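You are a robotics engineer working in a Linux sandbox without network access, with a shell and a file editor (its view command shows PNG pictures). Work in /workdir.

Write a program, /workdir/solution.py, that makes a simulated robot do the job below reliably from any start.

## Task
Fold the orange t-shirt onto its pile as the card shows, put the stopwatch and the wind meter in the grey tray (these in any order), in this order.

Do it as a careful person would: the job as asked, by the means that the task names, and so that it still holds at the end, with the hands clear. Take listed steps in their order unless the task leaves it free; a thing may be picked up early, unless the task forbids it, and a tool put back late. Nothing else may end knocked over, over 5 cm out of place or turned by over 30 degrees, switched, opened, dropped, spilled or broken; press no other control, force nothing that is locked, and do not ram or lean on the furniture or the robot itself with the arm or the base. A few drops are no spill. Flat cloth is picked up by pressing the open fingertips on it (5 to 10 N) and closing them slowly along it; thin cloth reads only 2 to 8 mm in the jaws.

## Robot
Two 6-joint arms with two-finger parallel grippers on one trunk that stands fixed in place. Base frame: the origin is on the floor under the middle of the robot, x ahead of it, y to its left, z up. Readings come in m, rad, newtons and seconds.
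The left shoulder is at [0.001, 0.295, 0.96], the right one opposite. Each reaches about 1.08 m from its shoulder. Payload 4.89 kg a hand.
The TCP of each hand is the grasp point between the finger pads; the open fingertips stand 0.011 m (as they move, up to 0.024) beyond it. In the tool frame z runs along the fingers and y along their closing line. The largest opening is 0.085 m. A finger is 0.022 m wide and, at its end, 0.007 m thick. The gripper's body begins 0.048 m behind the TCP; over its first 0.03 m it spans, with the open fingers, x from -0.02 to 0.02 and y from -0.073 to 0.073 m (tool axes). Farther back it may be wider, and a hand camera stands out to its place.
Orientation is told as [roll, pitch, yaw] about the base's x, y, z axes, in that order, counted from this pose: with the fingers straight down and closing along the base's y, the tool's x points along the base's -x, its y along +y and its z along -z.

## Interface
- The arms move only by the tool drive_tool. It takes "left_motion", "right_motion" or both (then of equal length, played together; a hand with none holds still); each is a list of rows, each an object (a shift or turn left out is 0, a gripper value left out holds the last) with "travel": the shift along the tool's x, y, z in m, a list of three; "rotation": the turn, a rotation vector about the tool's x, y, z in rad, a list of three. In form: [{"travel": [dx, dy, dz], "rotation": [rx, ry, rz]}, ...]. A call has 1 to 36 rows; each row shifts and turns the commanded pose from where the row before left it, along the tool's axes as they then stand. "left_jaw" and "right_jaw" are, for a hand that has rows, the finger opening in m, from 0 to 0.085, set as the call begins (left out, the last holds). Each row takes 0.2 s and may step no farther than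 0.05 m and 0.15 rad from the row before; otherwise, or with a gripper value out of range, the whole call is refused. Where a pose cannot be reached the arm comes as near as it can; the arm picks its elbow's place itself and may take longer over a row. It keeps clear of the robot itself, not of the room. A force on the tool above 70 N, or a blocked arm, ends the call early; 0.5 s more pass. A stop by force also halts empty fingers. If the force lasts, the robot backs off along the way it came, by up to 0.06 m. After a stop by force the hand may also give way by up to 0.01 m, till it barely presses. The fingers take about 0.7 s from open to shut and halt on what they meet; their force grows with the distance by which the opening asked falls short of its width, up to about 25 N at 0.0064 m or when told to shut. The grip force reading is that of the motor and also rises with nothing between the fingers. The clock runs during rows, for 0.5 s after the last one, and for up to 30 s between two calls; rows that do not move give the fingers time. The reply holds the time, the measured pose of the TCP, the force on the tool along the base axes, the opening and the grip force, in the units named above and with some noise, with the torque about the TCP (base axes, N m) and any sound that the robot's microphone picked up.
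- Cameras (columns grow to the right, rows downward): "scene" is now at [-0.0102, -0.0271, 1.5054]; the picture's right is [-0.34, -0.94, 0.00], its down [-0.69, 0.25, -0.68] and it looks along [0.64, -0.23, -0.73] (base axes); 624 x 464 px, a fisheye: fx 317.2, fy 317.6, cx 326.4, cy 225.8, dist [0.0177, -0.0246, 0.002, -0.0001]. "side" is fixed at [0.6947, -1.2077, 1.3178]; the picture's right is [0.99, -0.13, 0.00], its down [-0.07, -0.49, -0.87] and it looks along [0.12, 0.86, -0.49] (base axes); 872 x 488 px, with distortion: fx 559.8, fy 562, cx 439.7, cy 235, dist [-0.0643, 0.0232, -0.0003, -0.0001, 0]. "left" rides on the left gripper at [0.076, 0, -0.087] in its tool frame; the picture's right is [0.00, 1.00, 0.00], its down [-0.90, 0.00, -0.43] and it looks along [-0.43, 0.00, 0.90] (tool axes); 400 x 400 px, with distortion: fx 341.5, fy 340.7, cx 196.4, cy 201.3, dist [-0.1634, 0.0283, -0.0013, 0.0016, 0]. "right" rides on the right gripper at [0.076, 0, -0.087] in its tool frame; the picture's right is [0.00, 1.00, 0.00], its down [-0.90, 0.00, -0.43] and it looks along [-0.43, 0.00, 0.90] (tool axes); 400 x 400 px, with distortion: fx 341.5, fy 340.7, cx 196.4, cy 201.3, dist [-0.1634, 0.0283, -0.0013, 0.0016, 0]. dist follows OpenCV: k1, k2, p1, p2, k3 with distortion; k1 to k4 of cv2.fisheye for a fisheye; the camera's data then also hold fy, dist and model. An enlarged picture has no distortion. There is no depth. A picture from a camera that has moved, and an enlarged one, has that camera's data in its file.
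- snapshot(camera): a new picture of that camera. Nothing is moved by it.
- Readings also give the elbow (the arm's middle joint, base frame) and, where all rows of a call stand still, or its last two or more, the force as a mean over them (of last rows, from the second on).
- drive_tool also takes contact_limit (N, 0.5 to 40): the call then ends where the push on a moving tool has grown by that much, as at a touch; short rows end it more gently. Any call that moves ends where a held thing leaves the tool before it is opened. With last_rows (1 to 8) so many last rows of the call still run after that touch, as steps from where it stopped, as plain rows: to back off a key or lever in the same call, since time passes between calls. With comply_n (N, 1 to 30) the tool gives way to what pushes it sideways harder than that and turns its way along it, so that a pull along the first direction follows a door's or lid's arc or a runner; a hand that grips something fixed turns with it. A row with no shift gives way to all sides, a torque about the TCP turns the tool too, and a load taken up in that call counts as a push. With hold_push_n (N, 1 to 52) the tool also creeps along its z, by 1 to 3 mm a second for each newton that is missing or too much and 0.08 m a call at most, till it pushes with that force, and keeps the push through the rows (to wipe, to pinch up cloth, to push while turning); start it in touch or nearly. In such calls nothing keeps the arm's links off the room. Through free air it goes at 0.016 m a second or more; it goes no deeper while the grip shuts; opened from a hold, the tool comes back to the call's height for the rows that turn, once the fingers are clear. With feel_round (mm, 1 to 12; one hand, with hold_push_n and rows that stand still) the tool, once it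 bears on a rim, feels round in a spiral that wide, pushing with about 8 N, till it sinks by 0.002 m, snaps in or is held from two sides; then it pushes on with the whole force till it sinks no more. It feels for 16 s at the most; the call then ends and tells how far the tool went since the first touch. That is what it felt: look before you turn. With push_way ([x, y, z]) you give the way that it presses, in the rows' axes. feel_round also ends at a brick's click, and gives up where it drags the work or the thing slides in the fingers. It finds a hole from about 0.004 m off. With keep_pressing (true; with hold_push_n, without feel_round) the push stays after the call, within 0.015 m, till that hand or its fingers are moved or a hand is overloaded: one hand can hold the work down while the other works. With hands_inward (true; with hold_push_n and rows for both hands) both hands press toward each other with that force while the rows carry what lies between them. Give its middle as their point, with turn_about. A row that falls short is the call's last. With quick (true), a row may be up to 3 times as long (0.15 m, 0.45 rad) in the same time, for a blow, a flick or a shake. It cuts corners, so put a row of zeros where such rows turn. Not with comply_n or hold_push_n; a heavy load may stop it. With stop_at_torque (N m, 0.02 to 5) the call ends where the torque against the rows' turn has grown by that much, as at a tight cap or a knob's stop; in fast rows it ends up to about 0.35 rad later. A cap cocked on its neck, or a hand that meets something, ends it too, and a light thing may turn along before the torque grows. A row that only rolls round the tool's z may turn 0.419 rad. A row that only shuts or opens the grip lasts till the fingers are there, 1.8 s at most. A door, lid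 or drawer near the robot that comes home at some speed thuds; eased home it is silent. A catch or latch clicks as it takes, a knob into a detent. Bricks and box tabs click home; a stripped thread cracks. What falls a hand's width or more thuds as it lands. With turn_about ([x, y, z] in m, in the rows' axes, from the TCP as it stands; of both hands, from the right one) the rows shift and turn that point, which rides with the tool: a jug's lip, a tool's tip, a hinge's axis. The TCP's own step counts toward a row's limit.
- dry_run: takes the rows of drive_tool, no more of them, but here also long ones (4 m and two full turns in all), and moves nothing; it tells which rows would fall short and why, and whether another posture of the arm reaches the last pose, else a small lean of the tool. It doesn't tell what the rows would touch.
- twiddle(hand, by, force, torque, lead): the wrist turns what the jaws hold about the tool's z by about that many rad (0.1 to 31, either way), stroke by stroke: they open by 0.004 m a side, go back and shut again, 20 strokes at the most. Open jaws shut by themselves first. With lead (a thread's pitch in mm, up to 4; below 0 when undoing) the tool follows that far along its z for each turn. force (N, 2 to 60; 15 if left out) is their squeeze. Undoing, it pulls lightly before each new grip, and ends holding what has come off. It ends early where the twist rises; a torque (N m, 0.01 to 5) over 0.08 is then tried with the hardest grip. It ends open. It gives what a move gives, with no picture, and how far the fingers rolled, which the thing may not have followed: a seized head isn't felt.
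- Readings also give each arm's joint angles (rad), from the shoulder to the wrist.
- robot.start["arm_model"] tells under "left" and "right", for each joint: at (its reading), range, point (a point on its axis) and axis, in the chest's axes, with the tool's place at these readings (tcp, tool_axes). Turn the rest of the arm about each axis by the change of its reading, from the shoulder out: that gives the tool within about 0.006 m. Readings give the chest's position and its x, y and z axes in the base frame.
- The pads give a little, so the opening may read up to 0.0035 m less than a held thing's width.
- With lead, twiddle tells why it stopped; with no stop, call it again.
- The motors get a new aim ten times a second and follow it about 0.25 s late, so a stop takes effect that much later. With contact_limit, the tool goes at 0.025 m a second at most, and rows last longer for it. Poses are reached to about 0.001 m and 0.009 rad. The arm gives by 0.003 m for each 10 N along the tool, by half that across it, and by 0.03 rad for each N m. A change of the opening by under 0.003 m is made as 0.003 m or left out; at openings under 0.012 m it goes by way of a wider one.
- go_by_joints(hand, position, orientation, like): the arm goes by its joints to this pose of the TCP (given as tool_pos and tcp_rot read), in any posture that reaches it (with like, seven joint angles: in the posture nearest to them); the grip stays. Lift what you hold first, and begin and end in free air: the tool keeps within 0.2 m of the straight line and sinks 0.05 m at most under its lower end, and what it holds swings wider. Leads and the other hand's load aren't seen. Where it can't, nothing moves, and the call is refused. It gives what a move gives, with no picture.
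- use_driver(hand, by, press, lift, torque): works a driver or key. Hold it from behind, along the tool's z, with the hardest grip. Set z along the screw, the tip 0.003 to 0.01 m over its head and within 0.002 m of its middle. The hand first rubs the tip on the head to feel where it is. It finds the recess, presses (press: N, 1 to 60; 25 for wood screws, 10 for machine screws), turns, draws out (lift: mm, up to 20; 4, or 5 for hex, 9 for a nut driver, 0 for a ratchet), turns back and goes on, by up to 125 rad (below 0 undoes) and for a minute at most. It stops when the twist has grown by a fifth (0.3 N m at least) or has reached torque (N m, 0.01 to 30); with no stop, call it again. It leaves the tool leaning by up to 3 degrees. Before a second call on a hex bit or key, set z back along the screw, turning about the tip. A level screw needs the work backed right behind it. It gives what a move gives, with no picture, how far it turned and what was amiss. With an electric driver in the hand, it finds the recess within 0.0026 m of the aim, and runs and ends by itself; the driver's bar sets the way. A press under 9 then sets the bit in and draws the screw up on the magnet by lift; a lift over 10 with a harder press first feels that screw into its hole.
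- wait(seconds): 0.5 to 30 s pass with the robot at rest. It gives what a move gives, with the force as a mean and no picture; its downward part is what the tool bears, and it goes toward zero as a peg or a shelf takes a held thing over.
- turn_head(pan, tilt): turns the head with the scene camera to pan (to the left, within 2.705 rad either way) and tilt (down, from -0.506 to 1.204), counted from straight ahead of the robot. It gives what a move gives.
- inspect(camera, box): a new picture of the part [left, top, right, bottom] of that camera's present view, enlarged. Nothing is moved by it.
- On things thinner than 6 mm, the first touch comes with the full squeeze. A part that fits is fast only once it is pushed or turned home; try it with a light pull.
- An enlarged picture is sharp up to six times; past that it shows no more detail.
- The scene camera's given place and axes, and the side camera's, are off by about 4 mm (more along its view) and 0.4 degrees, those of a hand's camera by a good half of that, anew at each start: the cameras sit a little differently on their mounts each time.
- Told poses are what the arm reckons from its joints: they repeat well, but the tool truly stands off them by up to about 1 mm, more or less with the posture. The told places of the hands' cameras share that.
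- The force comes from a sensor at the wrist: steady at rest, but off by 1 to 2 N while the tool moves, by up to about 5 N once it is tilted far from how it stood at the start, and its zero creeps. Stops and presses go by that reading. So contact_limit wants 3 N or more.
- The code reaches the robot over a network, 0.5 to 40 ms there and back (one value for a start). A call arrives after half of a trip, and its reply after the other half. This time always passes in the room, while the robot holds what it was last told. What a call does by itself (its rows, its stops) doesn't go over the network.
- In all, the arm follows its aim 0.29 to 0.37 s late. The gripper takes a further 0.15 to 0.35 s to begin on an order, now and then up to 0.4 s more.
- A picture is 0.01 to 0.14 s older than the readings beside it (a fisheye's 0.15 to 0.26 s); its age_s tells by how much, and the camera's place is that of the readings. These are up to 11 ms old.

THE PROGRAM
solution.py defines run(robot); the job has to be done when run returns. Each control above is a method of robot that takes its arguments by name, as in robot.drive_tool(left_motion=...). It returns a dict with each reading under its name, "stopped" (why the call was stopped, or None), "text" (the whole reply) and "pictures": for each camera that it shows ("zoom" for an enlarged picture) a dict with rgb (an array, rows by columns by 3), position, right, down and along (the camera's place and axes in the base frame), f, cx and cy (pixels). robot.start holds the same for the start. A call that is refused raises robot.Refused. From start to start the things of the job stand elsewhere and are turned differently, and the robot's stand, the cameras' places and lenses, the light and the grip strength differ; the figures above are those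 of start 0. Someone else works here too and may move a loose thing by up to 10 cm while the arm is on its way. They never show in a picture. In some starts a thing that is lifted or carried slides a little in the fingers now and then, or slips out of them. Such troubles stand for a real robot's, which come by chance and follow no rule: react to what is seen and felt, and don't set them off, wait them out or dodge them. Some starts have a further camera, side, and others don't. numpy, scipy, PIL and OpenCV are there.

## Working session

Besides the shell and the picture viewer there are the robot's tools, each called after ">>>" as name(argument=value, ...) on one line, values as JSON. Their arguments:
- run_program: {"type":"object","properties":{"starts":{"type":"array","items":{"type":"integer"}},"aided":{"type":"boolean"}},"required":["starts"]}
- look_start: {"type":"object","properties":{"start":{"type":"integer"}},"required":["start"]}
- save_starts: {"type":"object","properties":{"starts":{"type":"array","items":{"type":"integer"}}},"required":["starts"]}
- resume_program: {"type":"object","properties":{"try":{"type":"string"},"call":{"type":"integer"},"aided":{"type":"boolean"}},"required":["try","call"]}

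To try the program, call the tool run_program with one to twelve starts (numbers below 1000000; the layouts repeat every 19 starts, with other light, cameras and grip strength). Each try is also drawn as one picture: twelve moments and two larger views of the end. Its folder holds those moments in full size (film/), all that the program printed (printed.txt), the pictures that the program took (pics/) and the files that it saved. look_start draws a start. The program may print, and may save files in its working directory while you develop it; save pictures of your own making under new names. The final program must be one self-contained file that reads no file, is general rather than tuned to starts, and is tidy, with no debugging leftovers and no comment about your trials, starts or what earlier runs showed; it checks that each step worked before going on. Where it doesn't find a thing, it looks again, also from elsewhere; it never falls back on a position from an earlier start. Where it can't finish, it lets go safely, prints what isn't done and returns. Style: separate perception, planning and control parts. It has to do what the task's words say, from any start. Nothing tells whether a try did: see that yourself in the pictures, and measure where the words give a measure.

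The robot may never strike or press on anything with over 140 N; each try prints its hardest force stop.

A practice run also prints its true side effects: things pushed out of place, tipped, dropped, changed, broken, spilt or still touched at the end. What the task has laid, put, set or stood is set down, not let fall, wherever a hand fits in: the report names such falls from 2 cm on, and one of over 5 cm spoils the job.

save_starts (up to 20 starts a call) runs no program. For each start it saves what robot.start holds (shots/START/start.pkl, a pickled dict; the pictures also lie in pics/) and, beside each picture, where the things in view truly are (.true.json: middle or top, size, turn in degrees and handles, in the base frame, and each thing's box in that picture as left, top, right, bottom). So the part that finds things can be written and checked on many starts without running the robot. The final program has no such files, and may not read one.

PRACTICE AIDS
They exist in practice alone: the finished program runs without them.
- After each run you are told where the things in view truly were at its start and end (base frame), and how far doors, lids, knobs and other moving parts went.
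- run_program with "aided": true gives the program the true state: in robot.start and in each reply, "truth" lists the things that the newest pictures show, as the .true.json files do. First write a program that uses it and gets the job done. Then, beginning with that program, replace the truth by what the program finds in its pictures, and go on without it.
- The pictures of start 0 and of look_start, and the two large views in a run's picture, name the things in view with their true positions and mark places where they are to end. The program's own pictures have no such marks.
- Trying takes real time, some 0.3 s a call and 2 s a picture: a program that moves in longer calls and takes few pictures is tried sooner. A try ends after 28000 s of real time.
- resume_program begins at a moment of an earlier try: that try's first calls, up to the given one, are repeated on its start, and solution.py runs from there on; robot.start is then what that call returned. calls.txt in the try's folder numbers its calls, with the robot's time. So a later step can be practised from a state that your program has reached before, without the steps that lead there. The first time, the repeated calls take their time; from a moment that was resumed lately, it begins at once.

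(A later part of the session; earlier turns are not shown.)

```bash
cd /workdir && ls && cat src/e_job.py
```

```text
__pycache__
dump.py
ed.py
exp
final.py
kin.py
lay.py
lib.py
lib2.py
lib3.py
mk.sh
mock.py
mock2.py
mock3.py
mock4.py
old
per.py
pics
rect.py
reg
reg.py
rep.sh
runs
search.py
sheet.py
shots
solution.py
src
start0
t.py
t2.py
tp.py


# --------------------------------------------------------------------------
# The job
# --------------------------------------------------------------------------

class Job:
    """The steps of the job, each checked before the next."""

    def __init__(self, robot):
        self.hands = Hands(robot)
        self.eyes = Eyes(self.hands)
        self.arms = self.hands.arms
        self.at = {}             # where each thing on the table was last seen
        self.homes = {}          # where the things belong that are moved aside for the folding
        self.table_top = False   # the cells of the map that are known to be table
        self.doubted = None      # where the tray was last thought to have gone from
        self.packet = 0.0        # how far the folded shirt raises the pile's outline
        self.undone = ["folding the t-shirt onto its pile", "putting the wind meter in the tray",
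                       "putting the stopwatch in the tray"]

    def do(self):
        self.look_over()
        layout = choose_layout(self.arms, self.at[SHIRT], self.at[PILE], self.clearance(self.at))
        self.make_room(layout)
        strip, width = self.fold_sides(layout)
        self.fold_onto_pile(self.fetch_pile(layout, strip, width))
        self.undone.pop(0)
        self.put_back()
        self.stow()
        self.hands.rest()

    def give_up(self, trouble):
        """Let go, tidy up as far as can be and tell what is left."""
        print("Stopped because", trouble)
        for step in (self.hands.let_go, self.put_back, self.hands.rest):
            try:
                step()
            except (Trouble, self.hands.robot.Refused) as further:
                print("While tidying up:", further)
        print("Not done:", "; ".join(self.undone + [f"putting the {name} back" for name in self.homes]))

    def places(self, names):
        return {name: self.at[name] for name in names if name in self.at}

    def see(self, name, hand=None):
        self.at[name] = self.eyes.locate(name, self.at.get(name), hand, self.packet * (name == PILE))
        return self.at[name]

    def free(self, movable):
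        """The cells of the map that are bare table, or will be once the things `movable` are gone."""
        view = self.eyes.map
        self.table_top = self.table_top | view.bare() | footprints(view.points, self.at, 0.018)
        staying = footprints(view.points, self.places(set(SIZES) - set(movable)), 0.02)
        return view.morph(self.table_top, cv2.MORPH_CLOSE, 0.025) & ~staying

    def clearance(self, movable, overhang=0.0):
        """A function that tells how far points lie inside such table, or within `overhang` beyond its edge."""
        view, free = self.eyes.map, self.free(movable)
        depth = np.minimum(view.depth(free | view.before(self.free(SIZES))), view.depth(free) + overhang)
        return lambda points: depth[view.cells(points)]

    def spot(self, start, size, hands, allowed, passable):
        """The nearest free spot for the hands among the cells `allowed`, with a way to it over the things `passable`."""
        for _ in range(5):
            place = free_spot(self.eyes.map, self.free(()) & allowed, self.free(passable), start, size,
                              [self.arms[h] for h in hands])
            if place:
                return place
            if not self.eyes.explore(self.at[TRAY].origin):
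                break
        raise Trouble("there is no free place on the table")

    def look_over(self):
        """Find all the things, and the table's height."""
        self.hands.follow({h: [shifted(self.hands.pose(h), max(self.hands.table + 0.39 - self.hands.pose(h)[0][2], 0) * UP)]
                           for h in HANDS})
        self.eyes.survey()
        for name in (SHIRT, STOPWATCH, WIND_METER, PILE, TRAY):
            self.see(name)
        spot = self.spot(self.at[TRAY], 0.07, HANDS, True, self.at).origin
        self.hands.touch_table(handiest(self.arms, [spot]), spot)
        self.at = {name: Frame([*f.origin[:2], self.hands.table], f.angle) for name, f in self.at.items()}

    def make_room(self, layout):
        """Move aside what stands in the way of the folding."""
        needed = self.at[SHIRT], self.at[PILE], layout
        allowed = elbow_room(self.eyes.map.points, *needed) > 0
        for name in (TRAY, WIND_METER, STOPWATCH):
            place = self.at[name].origin
            if elbow_room(place, *needed) < half_span(name):
                hands = [h for h in HANDS if distance(place, self.arms[h].base) < 0.95] or [handiest(self.arms, [place])]
                size, passable = (half_span(name), [TRAY]) if name == TRAY else (half_span(name) + 0.02, self.at)
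                spot = self.spot(self.at[name], size, hands, allowed, passable)
                self.move(name, spot, 0.025)

    def fold_sides(self, layout):
        """Fold both sides and sleeves to the shirt's back; gives the strip's frame and width."""
        shirt = self.see(SHIRT)
        for _ in range(3):
            plan = plan_sides_in(self.arms, shirt, layout.strip, layout.side, layout.hem_hand, layout.sides_in)
            if plan.slack < -0.008:
                raise Trouble("the shirt lies out of reach")
            self.hands.pinch_both(plan, SIDE_OPENING, SIZES[SHIRT][2])
            self.hands.lay_cloth(plan, [(8, 0.04, 2), (12, 0.03, 0), (16, 0.025, 0)], 0.018)
            self.at.pop(SHIRT, None)
            view = self.eyes.look(SHIRT, layout.strip.origin, along=layout.strip.ahead, raised=0.004)
            strip, length, width, excess = measure_fold(view, layout.strip.angle)
            strip.origin[2] = self.hands.table
            if abs(length - SIZES[SHIRT][0]) < 0.04 and abs(width - 0.2) < 0.025 and excess < 0.025:
                return strip, width
            shirt = strip.moved(0, layout.side * ((width - FOLD_WIDTH) / 2 - 0.006))
        raise Trouble("the shirt's sides do not stay folded in")

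    def fetch_pile(self, layout, strip, width):
        """Slide the pile to where both hands reach it; gives the plan for laying the shirt on it there."""
        hand = handiest(self.arms, [self.at[PILE].origin])
        pile = self.homes[PILE] = self.see(PILE, hand)
        creep, twist = PILE_CREEP * distance(pile.origin, layout.pile.origin), PILE_CREEP * wrap(pile.angle - layout.pile.angle)
        for _ in range(3):
            self.at[PILE] = Frame(pile.toward(layout.pile, 1.03).origin, layout.pile.angle + twist)
            self.hands.slide(hand, plan_pressing(self.arms, hand, slide_way(pile, self.at[PILE])))
            pile = self.see(PILE, hand)
            length = measure_fold(self.eyes.look(PILE, pile.origin, hand), pile.angle)[1]
            shear = max(length - PILE_OUTLINE, 0)        # how far the top shirt has slid on the one under it
            plan = plan_halving(self.arms, strip, width, pile.moved(-shear / 2 - creep, 0, -twist), layout.edges, layout.halving)
            if plan.slack > -0.006 and distance(pile.origin, layout.pile.origin) < 0.04:
                return plan
        raise Trouble("the pile does not come within reach of both hands")

    def fold_onto_pile(self, plan):
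        """Fold the strip in half, hem underneath, onto the pile; pat it flat over the sleeves and measure it."""
        self.hands.pinch_both(plan, CROSS_OPENING, 2 * SIZES[SHIRT][2])
        self.hands.lay_cloth(plan, [(3, 0.025, 0), (8, 0.035, 3), (14, 0.025, 0)], 0.024)
        self.packet, pile = 0.017, self.at[PILE]
        hand = handiest(self.arms, [pile.origin])
        self.hands.pat(hand, plan_pressing(self.arms, hand, [pile.moved(0.03, left) for left in (0.042, -0.042)]))
        frame, length, width, excess = measure_fold(self.eyes.look(PILE, pile.origin, hand, raised=self.packet), pile.angle)
        if max(length - SIZES[PILE][0], width - SIZES[PILE][1]) > 0.04 or excess > 0.025:
            raise Trouble(f"the shirt lies untidily on the pile, {length:.2f} by {width:.2f} m")

    def put_back(self):
        """Bring the pile and the tray back to where they stood."""
        if PILE in self.homes:
            self.push_pile(self.homes[PILE])
            del self.homes[PILE]
        if TRAY in self.homes:
            self.move(TRAY, self.homes[TRAY], 0.015)
            del self.homes[TRAY]

    def push_pile(self, home):
        """Push the pile home by its walls, so that nothing presses on the shirt."""
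        hand = handiest(self.arms, [home.origin])
        for _ in range(10):
            push = next_push(self.arms, hand, self.at[PILE], home, self.clearance([PILE], 0.08))
            if push is None:
                break
            plan, self.at[PILE] = push
            self.hands.push(hand, plan)
            self.see(PILE, hand)
        if distance(self.at[PILE].origin, home.origin) > 0.04 or abs(wrap(self.at[PILE].angle - home.angle)) > 0.3:
            raise Trouble("the pile does not go back to its place")

    def move(self, name, goal, tolerance):
        """Carry a thing to a place on the table."""
        hand = handiest(self.arms, [self.at[name].origin, goal.origin])
        for _ in range(6):
            if distance(self.see(name, hand).origin, goal.origin) < tolerance:
                return
            if name == TRAY:
                self.homes.setdefault(TRAY, self.at[TRAY])
            self.carry(name, goal, hand)
        raise Trouble(f"the {name} could not be moved")

    def stow(self):
        """Put the wind meter in the tray, and the stopwatch beside it."""
        for _ in range(14):
            hand = handiest(self.arms, [self.at[name].origin for name in (TRAY, WIND_METER, STOPWATCH)])
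            tray, wind_meter = self.see(TRAY, hand), self.see(WIND_METER, hand)
            beside, spare = stopwatch_place(tray, wind_meter)
            if in_tray(tray, WIND_METER, wind_meter) and (spare > 0.001 or stowed_beside(tray, wind_meter, self.at[STOPWATCH])):
                self.undone = ["putting the stopwatch in the tray"]
                if stowed_beside(tray, wind_meter, self.see(STOPWATCH, hand)):
                    self.undone = []
                    return
                name, goal = STOPWATCH, beside
            else:
                name, goal = WIND_METER, wind_meter_place(tray, self.at[STOPWATCH])
            self.bring(name, goal)
        raise Trouble(f"the {name} does not get into the tray")

    def bring(self, name, goal):
        """One try at taking a thing into the tray or, if no hand reaches both well, at bringing it nearer."""
        thing = self.at[name]
        hand = handiest(self.arms, [thing.origin, goal.origin])
        if distance(goal.origin, self.arms[hand].base) > 1.02:
            hand = other(hand)
        if distance(thing.origin, self.arms[hand].base) < 0.93:
            self.carry(name, goal, hand, self.at[TRAY])
        else:
            spot = self.spot(thing, half_span(name) + 0.02, [hand], True, self.at)
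            self.carry(name, spot, handiest(self.arms, [thing.origin, spot.origin]))

    def ground(self, point):
        """How far above the table a small thing lies at this point."""
        return TRAY_FLOOR * footprints(point, self.places((SHIRT, TRAY)), 0.0)

    def approach(self, name, goal, hand, width):
        """Hover over a thing and follow it if it has moved; gives the plan and the poses for carrying it."""
        for _ in range(3):
            start = self.at[name]
            plan = plan_carry(self.arms, hand, name, start, goal, self.at[PILE])
            if plan.slack < -0.008:
                raise Trouble(f"the {name} lies out of reach")
            tips = plan.tips[hand] + (0.012 if name == TRAY else 0.003) * UP
            poses = [standing(tip, axes, width) for tip, axes in zip(tips, plan.axes[hand])]
            self.hands.travel({hand: shifted(poses[0], -0.11 * poses[0][1][:, 2])})
            if name == TRAY:
                return plan, poses
            seen = find(name, self.eyes.view_of(name, start.origin, self.eyes.snapshot(hand), self.ground(start.origin)))
            if seen is None:
                break
            if distance(seen.origin, start.origin) < 0.006:
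                return plan, poses
            self.at[name] = Frame([*seen.origin[:2], self.hands.table], seen.angle)
        return None, None

    def carry(self, name, goal, hand, tray=None):
        """One try at taking a thing to `goal`, low over the table; the caller looks where it has ended.

        If it cannot be set down there, or the `tray` for it has gone, it is taken back.
        """
        hands, width = self.hands, TRAY_WALL if name == TRAY else SIZES[name][1]
        plan, poses = self.approach(name, goal, hand, width)
        if plan is None:
            return
        first, last = (shifted(poses[k], self.ground(plan.tips[hand][k]) * (name != TRAY) * UP) for k in (0, -1))
        if not hands.take(hand, first, width, width + 0.026):
            return
        opening = 0.03 if name == TRAY else width + 0.006
        things = self.places({TRAY, STOPWATCH, WIND_METER} - {name})
        heights = np.full(len(poses), 0.006) if name == TRAY else carry_heights(plan.tips[hand], things)
        way = [shifted(pose, height * UP) for pose, height in zip(poses, heights)]
        if hands.follow({hand: way}, 0.03, rest=1) and hands.holds(hand):
            last = self.aim(name, hand, last, heights[-1], tray) if tray else last
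            if last and hands.lower(hand, last):
                self.at[name] = goal
                hands.release(hand, opening)
                return
            if hands.holds(hand):
                hands.follow({hand: way[::-1]}, 0.03)
        if hands.holds(hand):
            hands.feel(hand, shifted(hands.pose(hand), -0.06 * UP))
        offset = flat(self.at[name].origin - plan.tips[hand][0])
        self.at[name] = Frame([*(hands.tip(hand) + offset)[:2], hands.table], self.at[name].angle)
        hands.release(hand, opening)

    def aim(self, name, hand, pose, height, tray):
        """The pose for setting a thing down, allowing for how it lies in the fingers; None if the tray has gone."""
        grip, picture = Frame(self.hands.tip(hand), heading(left_of(pose[1][:, 1]))), self.eyes.snapshot(hand)
        confirmed = self.doubted and distance(self.doubted.origin, tray.origin) < 0.01
        if not confirmed and tray_has_gone(self.eyes.view_of(TRAY, tray.origin, picture), tray):
            self.doubted = tray
            return None
        underside = self.eyes.view_of(name, grip.origin, picture, height - SIZES[name][2])
        return shifted(pose, -place_in_hand(underside, name, grip) * grip.ahead)


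def run(robot):
    job = Job(robot)
    try:
        job.do()
    except (Trouble, robot.Refused) as trouble:
        job.give_up(trouble)
```

```bash
cd /workdir && cat src/d_ctrl.py
```

```text
# --------------------------------------------------------------------------
# Control
# --------------------------------------------------------------------------

STILL_ROW = {"travel": [0, 0, 0], "rotation": [0, 0, 0]}
MOST_ROWS = 36
SHUT = 0.0
USUAL_TABLE = 0.74               # the table's height until it has been touched


class Hands:
    """Moves the two arms and keeps their latest readings."""

    def __init__(self, robot):
        self.robot = robot
        self.readings = robot.start
        chest = np.array(robot.start["chest position"])
        self.arms = {h: Arm(robot.start["arm_model"][h], chest) for h in HANDS}
        self.rests = {h: rest_pose(self.arms[h]) for h in HANDS}
        self.jaws = dict.fromkeys(HANDS, WIDE_OPEN)
        self.table = USUAL_TABLE

    def pose(self, hand):
        axes = Rotation.from_euler("xyz", self.readings[hand + "_tcp_rot"]).as_matrix() @ TOOL_DOWN
        return np.array(self.readings[hand + "_tool_pos"], float), axes

    def opening(self, hand):
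        return self.readings[hand + "_opening"]

    def tip(self, hand):
        p, axes = self.pose(hand)
        return p + tip_length(self.opening(hand)) * axes[:, 2]

    def holds(self, hand):
        return self.jaws[hand] == SHUT and self.opening(hand) > 0.0015

    def drive(self, rows, jaws, **options):
        """One call of drive_tool; gives the reason why it was stopped, if it was."""
        self.jaws.update(jaws)
        options.update({h + "_motion": rows[h] for h in rows})
        options.update({h + "_jaw": float(jaws[h]) for h in jaws})
        self.readings = self.robot.drive_tool(**options)
        return self.readings.get("stopped")

    def set_jaws(self, jaws, rows=1, **options):
        self.drive({h: [STILL_ROW] * rows for h in jaws}, jaws, **options)

    def follow(self, keys, step=0.04, turn=0.13, jaws=(), rest=0, **options):
        """Pass through the poses `keys` of each hand; tells whether no touch and no lost grip stopped the way."""
        last = {h: self.pose(h) for h in keys}
        poses = {h: way + way[-1:] * rest for h, way in subdivide(last, keys, step, turn).items()}
        while all(poses.values()):
            rows = {h: [{"travel": (axes.T @ (q - p)).tolist(),
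                         "rotation": Rotation.from_matrix(axes.T @ next_axes).as_rotvec().tolist()}
                        for (p, axes), (q, next_axes) in zip([last[h]] + way, way[:MOST_ROWS])] for h, way in poses.items()}
            stopped = self.drive(rows, dict(jaws), **options)
            if stopped:
                alarm = re.search(r"row (\d+).*left the tool", stopped)
                if not alarm or any(self.jaws[h] == SHUT and not self.holds(h) for h in keys):
                    return False
                last = {h: self.pose(h) for h in keys}
                poses = subdivide(last, {h: way[int(alarm[1]):] for h, way in poses.items()}, step, turn)
            else:
                last = {h: way[:MOST_ROWS][-1] for h, way in poses.items()}
                poses = {h: way[MOST_ROWS:] for h, way in poses.items()}
        return True

    def feel(self, hand, pose):
        """Go toward `pose` till something is touched; tells whether it was. A jolt can pass for a touch, so it is done twice."""
        for attempt in range(4):
            before = self.pose(hand)[0]
            if self.follow({hand: [pose]}, 0.005, contact_limit=7 if attempt else 5):
                return False
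            if attempt and np.linalg.norm(self.pose(hand)[0] - before) < 0.002:
                break
        return True

    def rise(self, hands, height):
        self.follow({h: [shifted(self.pose(h), height * UP)] for h in hands})

    def travel(self, goals, jaws=(), holding=()):
        """Bring hands to `goals`, well above the table; an idle hand goes to rest."""
        goals = {h: goals.get(h, self.rests[h]) for h in HANDS if h not in holding}
        for _ in range(2):
            now = {h: self.pose(h) for h in HANDS}
            ways = (free_ways(self.arms, now, goals, self.rests, self.table + 0.13)
                    or free_ways(self.arms, now, goals, self.rests, self.table + 0.06))
            if ways is None:
                raise Trouble("the arms are in each other's way")
            if not self.follow(ways, 0.049, 0.145, {**dict.fromkeys(ways, WIDE_OPEN), **dict(jaws)}, rest=1):
                raise Trouble("an arm was stopped on its way")
            if all(np.linalg.norm(self.pose(h)[0] - goals[h][0]) < 0.03 for h in goals):
                return
        raise Trouble("an arm did not get where it was sent")

    def rest(self):
        self.travel({})

    def touch_table(self, hand, spot):
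        """Measure the table's height with the open fingertips."""
        pose = standing(spot, grip_frame(unit(flat(spot - self.arms[hand].base))), WIDE_OPEN)
        self.travel({hand: shifted(pose, 0.05 * UP)})
        if not self.feel(hand, shifted(pose, -0.05 * UP)):
            raise Trouble("the table is not where it seemed to be")
        self.table = self.tip(hand)[2]
        self.rise([hand], 0.04)

    def pinch(self, aims, opening, thickness, holding=()):
        """Press the open fingertips on cloth of this thickness at each (point, axes) and close them along it."""
        poses = {h: standing(point + thickness * UP, axes, opening) for h, (point, axes) in aims.items()}
        self.travel({h: shifted(poses[h], 0.015 * UP) for h in poses}, dict.fromkeys(poses, opening), holding)
        self.follow({h: [poses[h]] for h in poses})
        self.set_jaws(dict.fromkeys(poses, SHUT), 2, hold_push_n=6)
        for force in (8, 10, None):
            missed = [h for h in poses if not -0.0013 < self.opening(h) - thickness < 0.007]
            if not missed:
                return
            self.set_jaws(dict.fromkeys(missed, opening))
            if force:
                self.follow({h: [poses[h]] for h in missed})
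                self.set_jaws(dict.fromkeys(missed, opening), 4, hold_push_n=force)
                self.set_jaws(dict.fromkeys(missed, SHUT), 2, hold_push_n=force)
        raise Trouble("the cloth does not come up between the fingers")

    def pinch_both(self, plan, opening, thickness):
        """The two pinches that begin a plan: at once, or the first hand leaning aside for the second."""
        first, second = plan.first, other(plan.first)
        aims = {h: (plan.tips[h][0], plan.axes[h][int(h == second)]) for h in HANDS}
        if gap(*(self.arms[h].solve(*tip_pose(*aims[h])) for h in HANDS)) > ARM_GAP - 0.004:
            self.pinch(aims, opening, thickness)
            return
        self.pinch({first: aims[first]}, opening, thickness)
        self.follow({first: [standing(plan.tips[first][1] + (thickness + 0.005) * UP, plan.axes[first][1], SHUT)]})
        self.pinch({second: aims[second]}, opening, thickness, [first])

    def lay_cloth(self, plan, stages, release):
        """Take the pinched cloth through a plan, in stages of (last key, step, rows of rest), and slip out of it."""
        begin = 2
        for end, step, rest in stages:
            if not self.follow(plan.poses(begin, end), step, rest=rest) or not all(map(self.holds, HANDS)):
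                raise Trouble("the shirt slipped from a hand or caught on something")
            begin = end
        self.set_jaws(dict.fromkeys(HANDS, release))
        self.follow(plan.poses(begin), 0.025)

    def slide(self, hand, plan):
        """Press on a thing with the open fingertips and take it along the plan's way."""
        opening, force = 0.08, 24
        poses = [standing(*key, opening) for key in zip(plan.tips[hand], plan.axes[hand])]
        self.travel({hand: shifted(poses[0], 0.02 * UP)}, {hand: opening})
        self.follow({hand: poses[:1]}, 0.01)
        self.set_jaws({hand: opening}, 5, hold_push_n=force)
        sunk = (self.pose(hand)[0] - poses[0][0]) * UP
        if abs(sunk[2]) < 0.015:
            self.follow({hand: [shifted(pose, sunk) for pose in poses[1:]]}, 0.02, 0.09, hold_push_n=force)
        self.follow({hand: [shifted(self.pose(hand), 0.06 * UP)]}, jaws={hand: WIDE_OPEN})

    def pat(self, hand, plan):
        """Press the open fingertips lightly on the cloth at each key of the plan."""
        opening = 0.06
        poses = [standing(*key, opening) for key in zip(plan.tips[hand], plan.axes[hand])]
        self.travel({hand: shifted(poses[0], 0.06 * UP)}, {hand: opening})
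        for pose in poses:
            self.follow({hand: [shifted(pose, height * UP) for height in (0.06, 0.035)]})
            self.feel(hand, pose)
            self.follow({hand: [shifted(pose, 0.06 * UP)]}, 0.02)

    def push(self, hand, plan):
        """Come down behind a thing, push it along the plan's way and draw back."""
        poses = plan.poses(0, None, WIDE_OPEN)[hand]
        self.travel({hand: shifted(poses[0], 0.07 * UP)})
        if not self.feel(hand, poses[1]) and self.follow({hand: poses[2:-2]}, 0.02, 0.07, contact_limit=15):
            self.follow({hand: poses[-2:]})
        else:
            self.rise([hand], 0.09)

    def take(self, hand, pose, width, opening):
        """Come down along the fingers to `pose`, or as far as can be, and grip; tells whether this width is held."""
        self.follow({hand: [shifted(pose, -0.03 * pose[1][:, 2])]}, jaws={hand: opening})
        if self.feel(hand, pose):
            self.rise([hand], 0.005)
        self.set_jaws({hand: SHUT}, 2)
        if self.holds(hand) and abs(self.opening(hand) - width) < 0.008:
            return True
        self.release(hand, opening)
        return False

    def lower(self, hand, pose):
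        """Bring what is held over `pose` and lower it till it touches; tells whether it did so at about that height."""
        self.follow({hand: [shifted(pose, (self.pose(hand)[0] - pose[0]) * UP)]}, rest=1)
        return self.feel(hand, shifted(pose, -0.012 * UP)) and self.holds(hand) and self.pose(hand)[0][2] < pose[0][2] + 0.011

    def release(self, hand, opening):
        """Open the fingers and draw them out along themselves."""
        self.set_jaws({hand: opening})
        p, axes = self.pose(hand)
        self.follow({hand: [(p - 0.06 * axes[:, 2], axes)]}, 0.03)

    def let_go(self):
        """Lower whatever is held onto the table, open the fingers and lift them clear."""
        held = list(filter(self.holds, HANDS))
        if held:
            height = min(self.tip(h)[2] for h in held) - self.table - 0.004
            self.follow({h: [shifted(self.pose(h), -height * UP)] for h in held}, 0.02, contact_limit=5)
            self.set_jaws({h: min(self.opening(h) + 0.02, WIDE_OPEN) for h in held})
            self.rise(held, 0.08)


class Eyes:
    """Aims the cameras, keeps a map of the table and searches it."""

    LOOKS = {SHIRT: (0.6, 0.4, 0.002), PILE: (0.4, 0.22, 0.0015), TRAY: (0.35, 0.15, 0.001),
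             STOPWATCH: (0.3, 0.15, 0.001), WIND_METER: (0.3, 0.15, 0.001)}      # height, half the side, cell

    def __init__(self, hands):
        self.hands, self.arms = hands, hands.arms
        self.map = None

    def snapshot(self, camera):
        picture = dict(self.hands.robot.snapshot(camera=camera)["pictures"][camera])
        picture["arms"] = np.vstack([self.arms[h].spheres(*self.hands.pose(h), self.hands.opening(h)) for h in HANDS])
        return picture

    def survey(self):
        """Draw a new map of the table from the head's camera, with the hands out of its way."""
        self.hands.rest()
        self.map = TopView([0.55, 0, self.hands.table + 0.005], 1.35, 0.005, [])
        for pan in (-0.8, 0.8, 0):
            self.hands.robot.turn_head(pan=pan, tilt=0.8)
            self.map.add(self.snapshot("scene"))

    def picture_of(self, point, height, hand=None, along=None):
        """A picture from a hand's camera, taken from straight above `point` if it can be."""
        views = {h: view_pose(arm, arm.solve(*self.hands.pose(h)), point, height, along) for h, arm in self.arms.items()}
        hand = hand or min(HANDS, key=lambda h: views[h][0] + 0.1 * strain(self.arms[h], [point], 0.7))
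        self.hands.travel({hand: views[hand][1]})
        picture = self.snapshot(hand)
        self.map.add(picture)
        return picture

    def view_of(self, name, point, picture, raised=0.0):
        """What a picture shows round `point`, at the height of the named thing's top."""
        return TopView([*point[:2], self.hands.table + SIZES[name][2] + raised], *self.LOOKS[name][1:], [picture])

    def look(self, name, point, hand=None, along=None, raised=0.0, higher=0.0):
        top = np.array([*point[:2], self.hands.table + SIZES[name][2]])
        return self.view_of(name, point, self.picture_of(top, self.LOOKS[name][0] + higher, hand, along), raised)

    def reach(self):
        """How far each cell of the map lies from the nearer shoulder."""
        return np.min([distance(self.map.points, arm.base) for arm in self.arms.values()], 0)

    def explore(self, near):
        """Look with a hand at the nearest patch by the table that the map does not show; tells whether there was one."""
        view = self.map
        table = view.hull(view.morph(view.bare() | view.colour(SHIRT), cv2.MORPH_CLOSE, 0.025))
        hidden = (view.space(~view.seen) > 0.03) & view.morph(table, cv2.MORPH_DILATE, 0.2)
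        spots = view.points[hidden & (np.abs(self.reach() - 0.68) < 0.3) & (view.points[..., 0] > 0.1)]
        if len(spots):
            self.picture_of(spots[distance(spots, near).argmin()], 0.55)
        return len(spots) > 0

    def likely_places(self, name, guess):
        """Where to look for a thing: at `guess`, then wherever a map hints at it."""
        if guess:
            yield guess.origin
            self.survey()
        ruled_out = self.reach() > 1.2
        for _ in range(8):
            place = glimpse(name, self.map.without(ruled_out))
            if place is not None:
                yield place
                ruled_out |= distance(self.map.points, place) < half_span(name)
            elif not self.explore(guess.origin if guess else self.map.centre):
                return

    def locate(self, name, guess, hand=None, raised=0.0):
        """The frame of the thing named, on the table's top, from a close look that has it near its middle."""
        along = guess.ahead if guess and name == SHIRT else None
        for place in self.likely_places(name, guess):
            higher = 0.0
            for _ in range(4):
                view = self.look(name, place, hand, along, raised, higher)
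                frame = find(name, view)
                if frame and distance(frame.origin, place) < 0.05:
                    return Frame([*frame.origin[:2], self.hands.table], frame.angle)
                hint = frame.origin if frame else glimpse(name, view)
                if hint is not None and distance(hint, place) > 0.015:
                    place = hint
                elif higher:
                    break
                else:
                    higher = 0.08
        raise Trouble(f"the {name} is not to be found")
```

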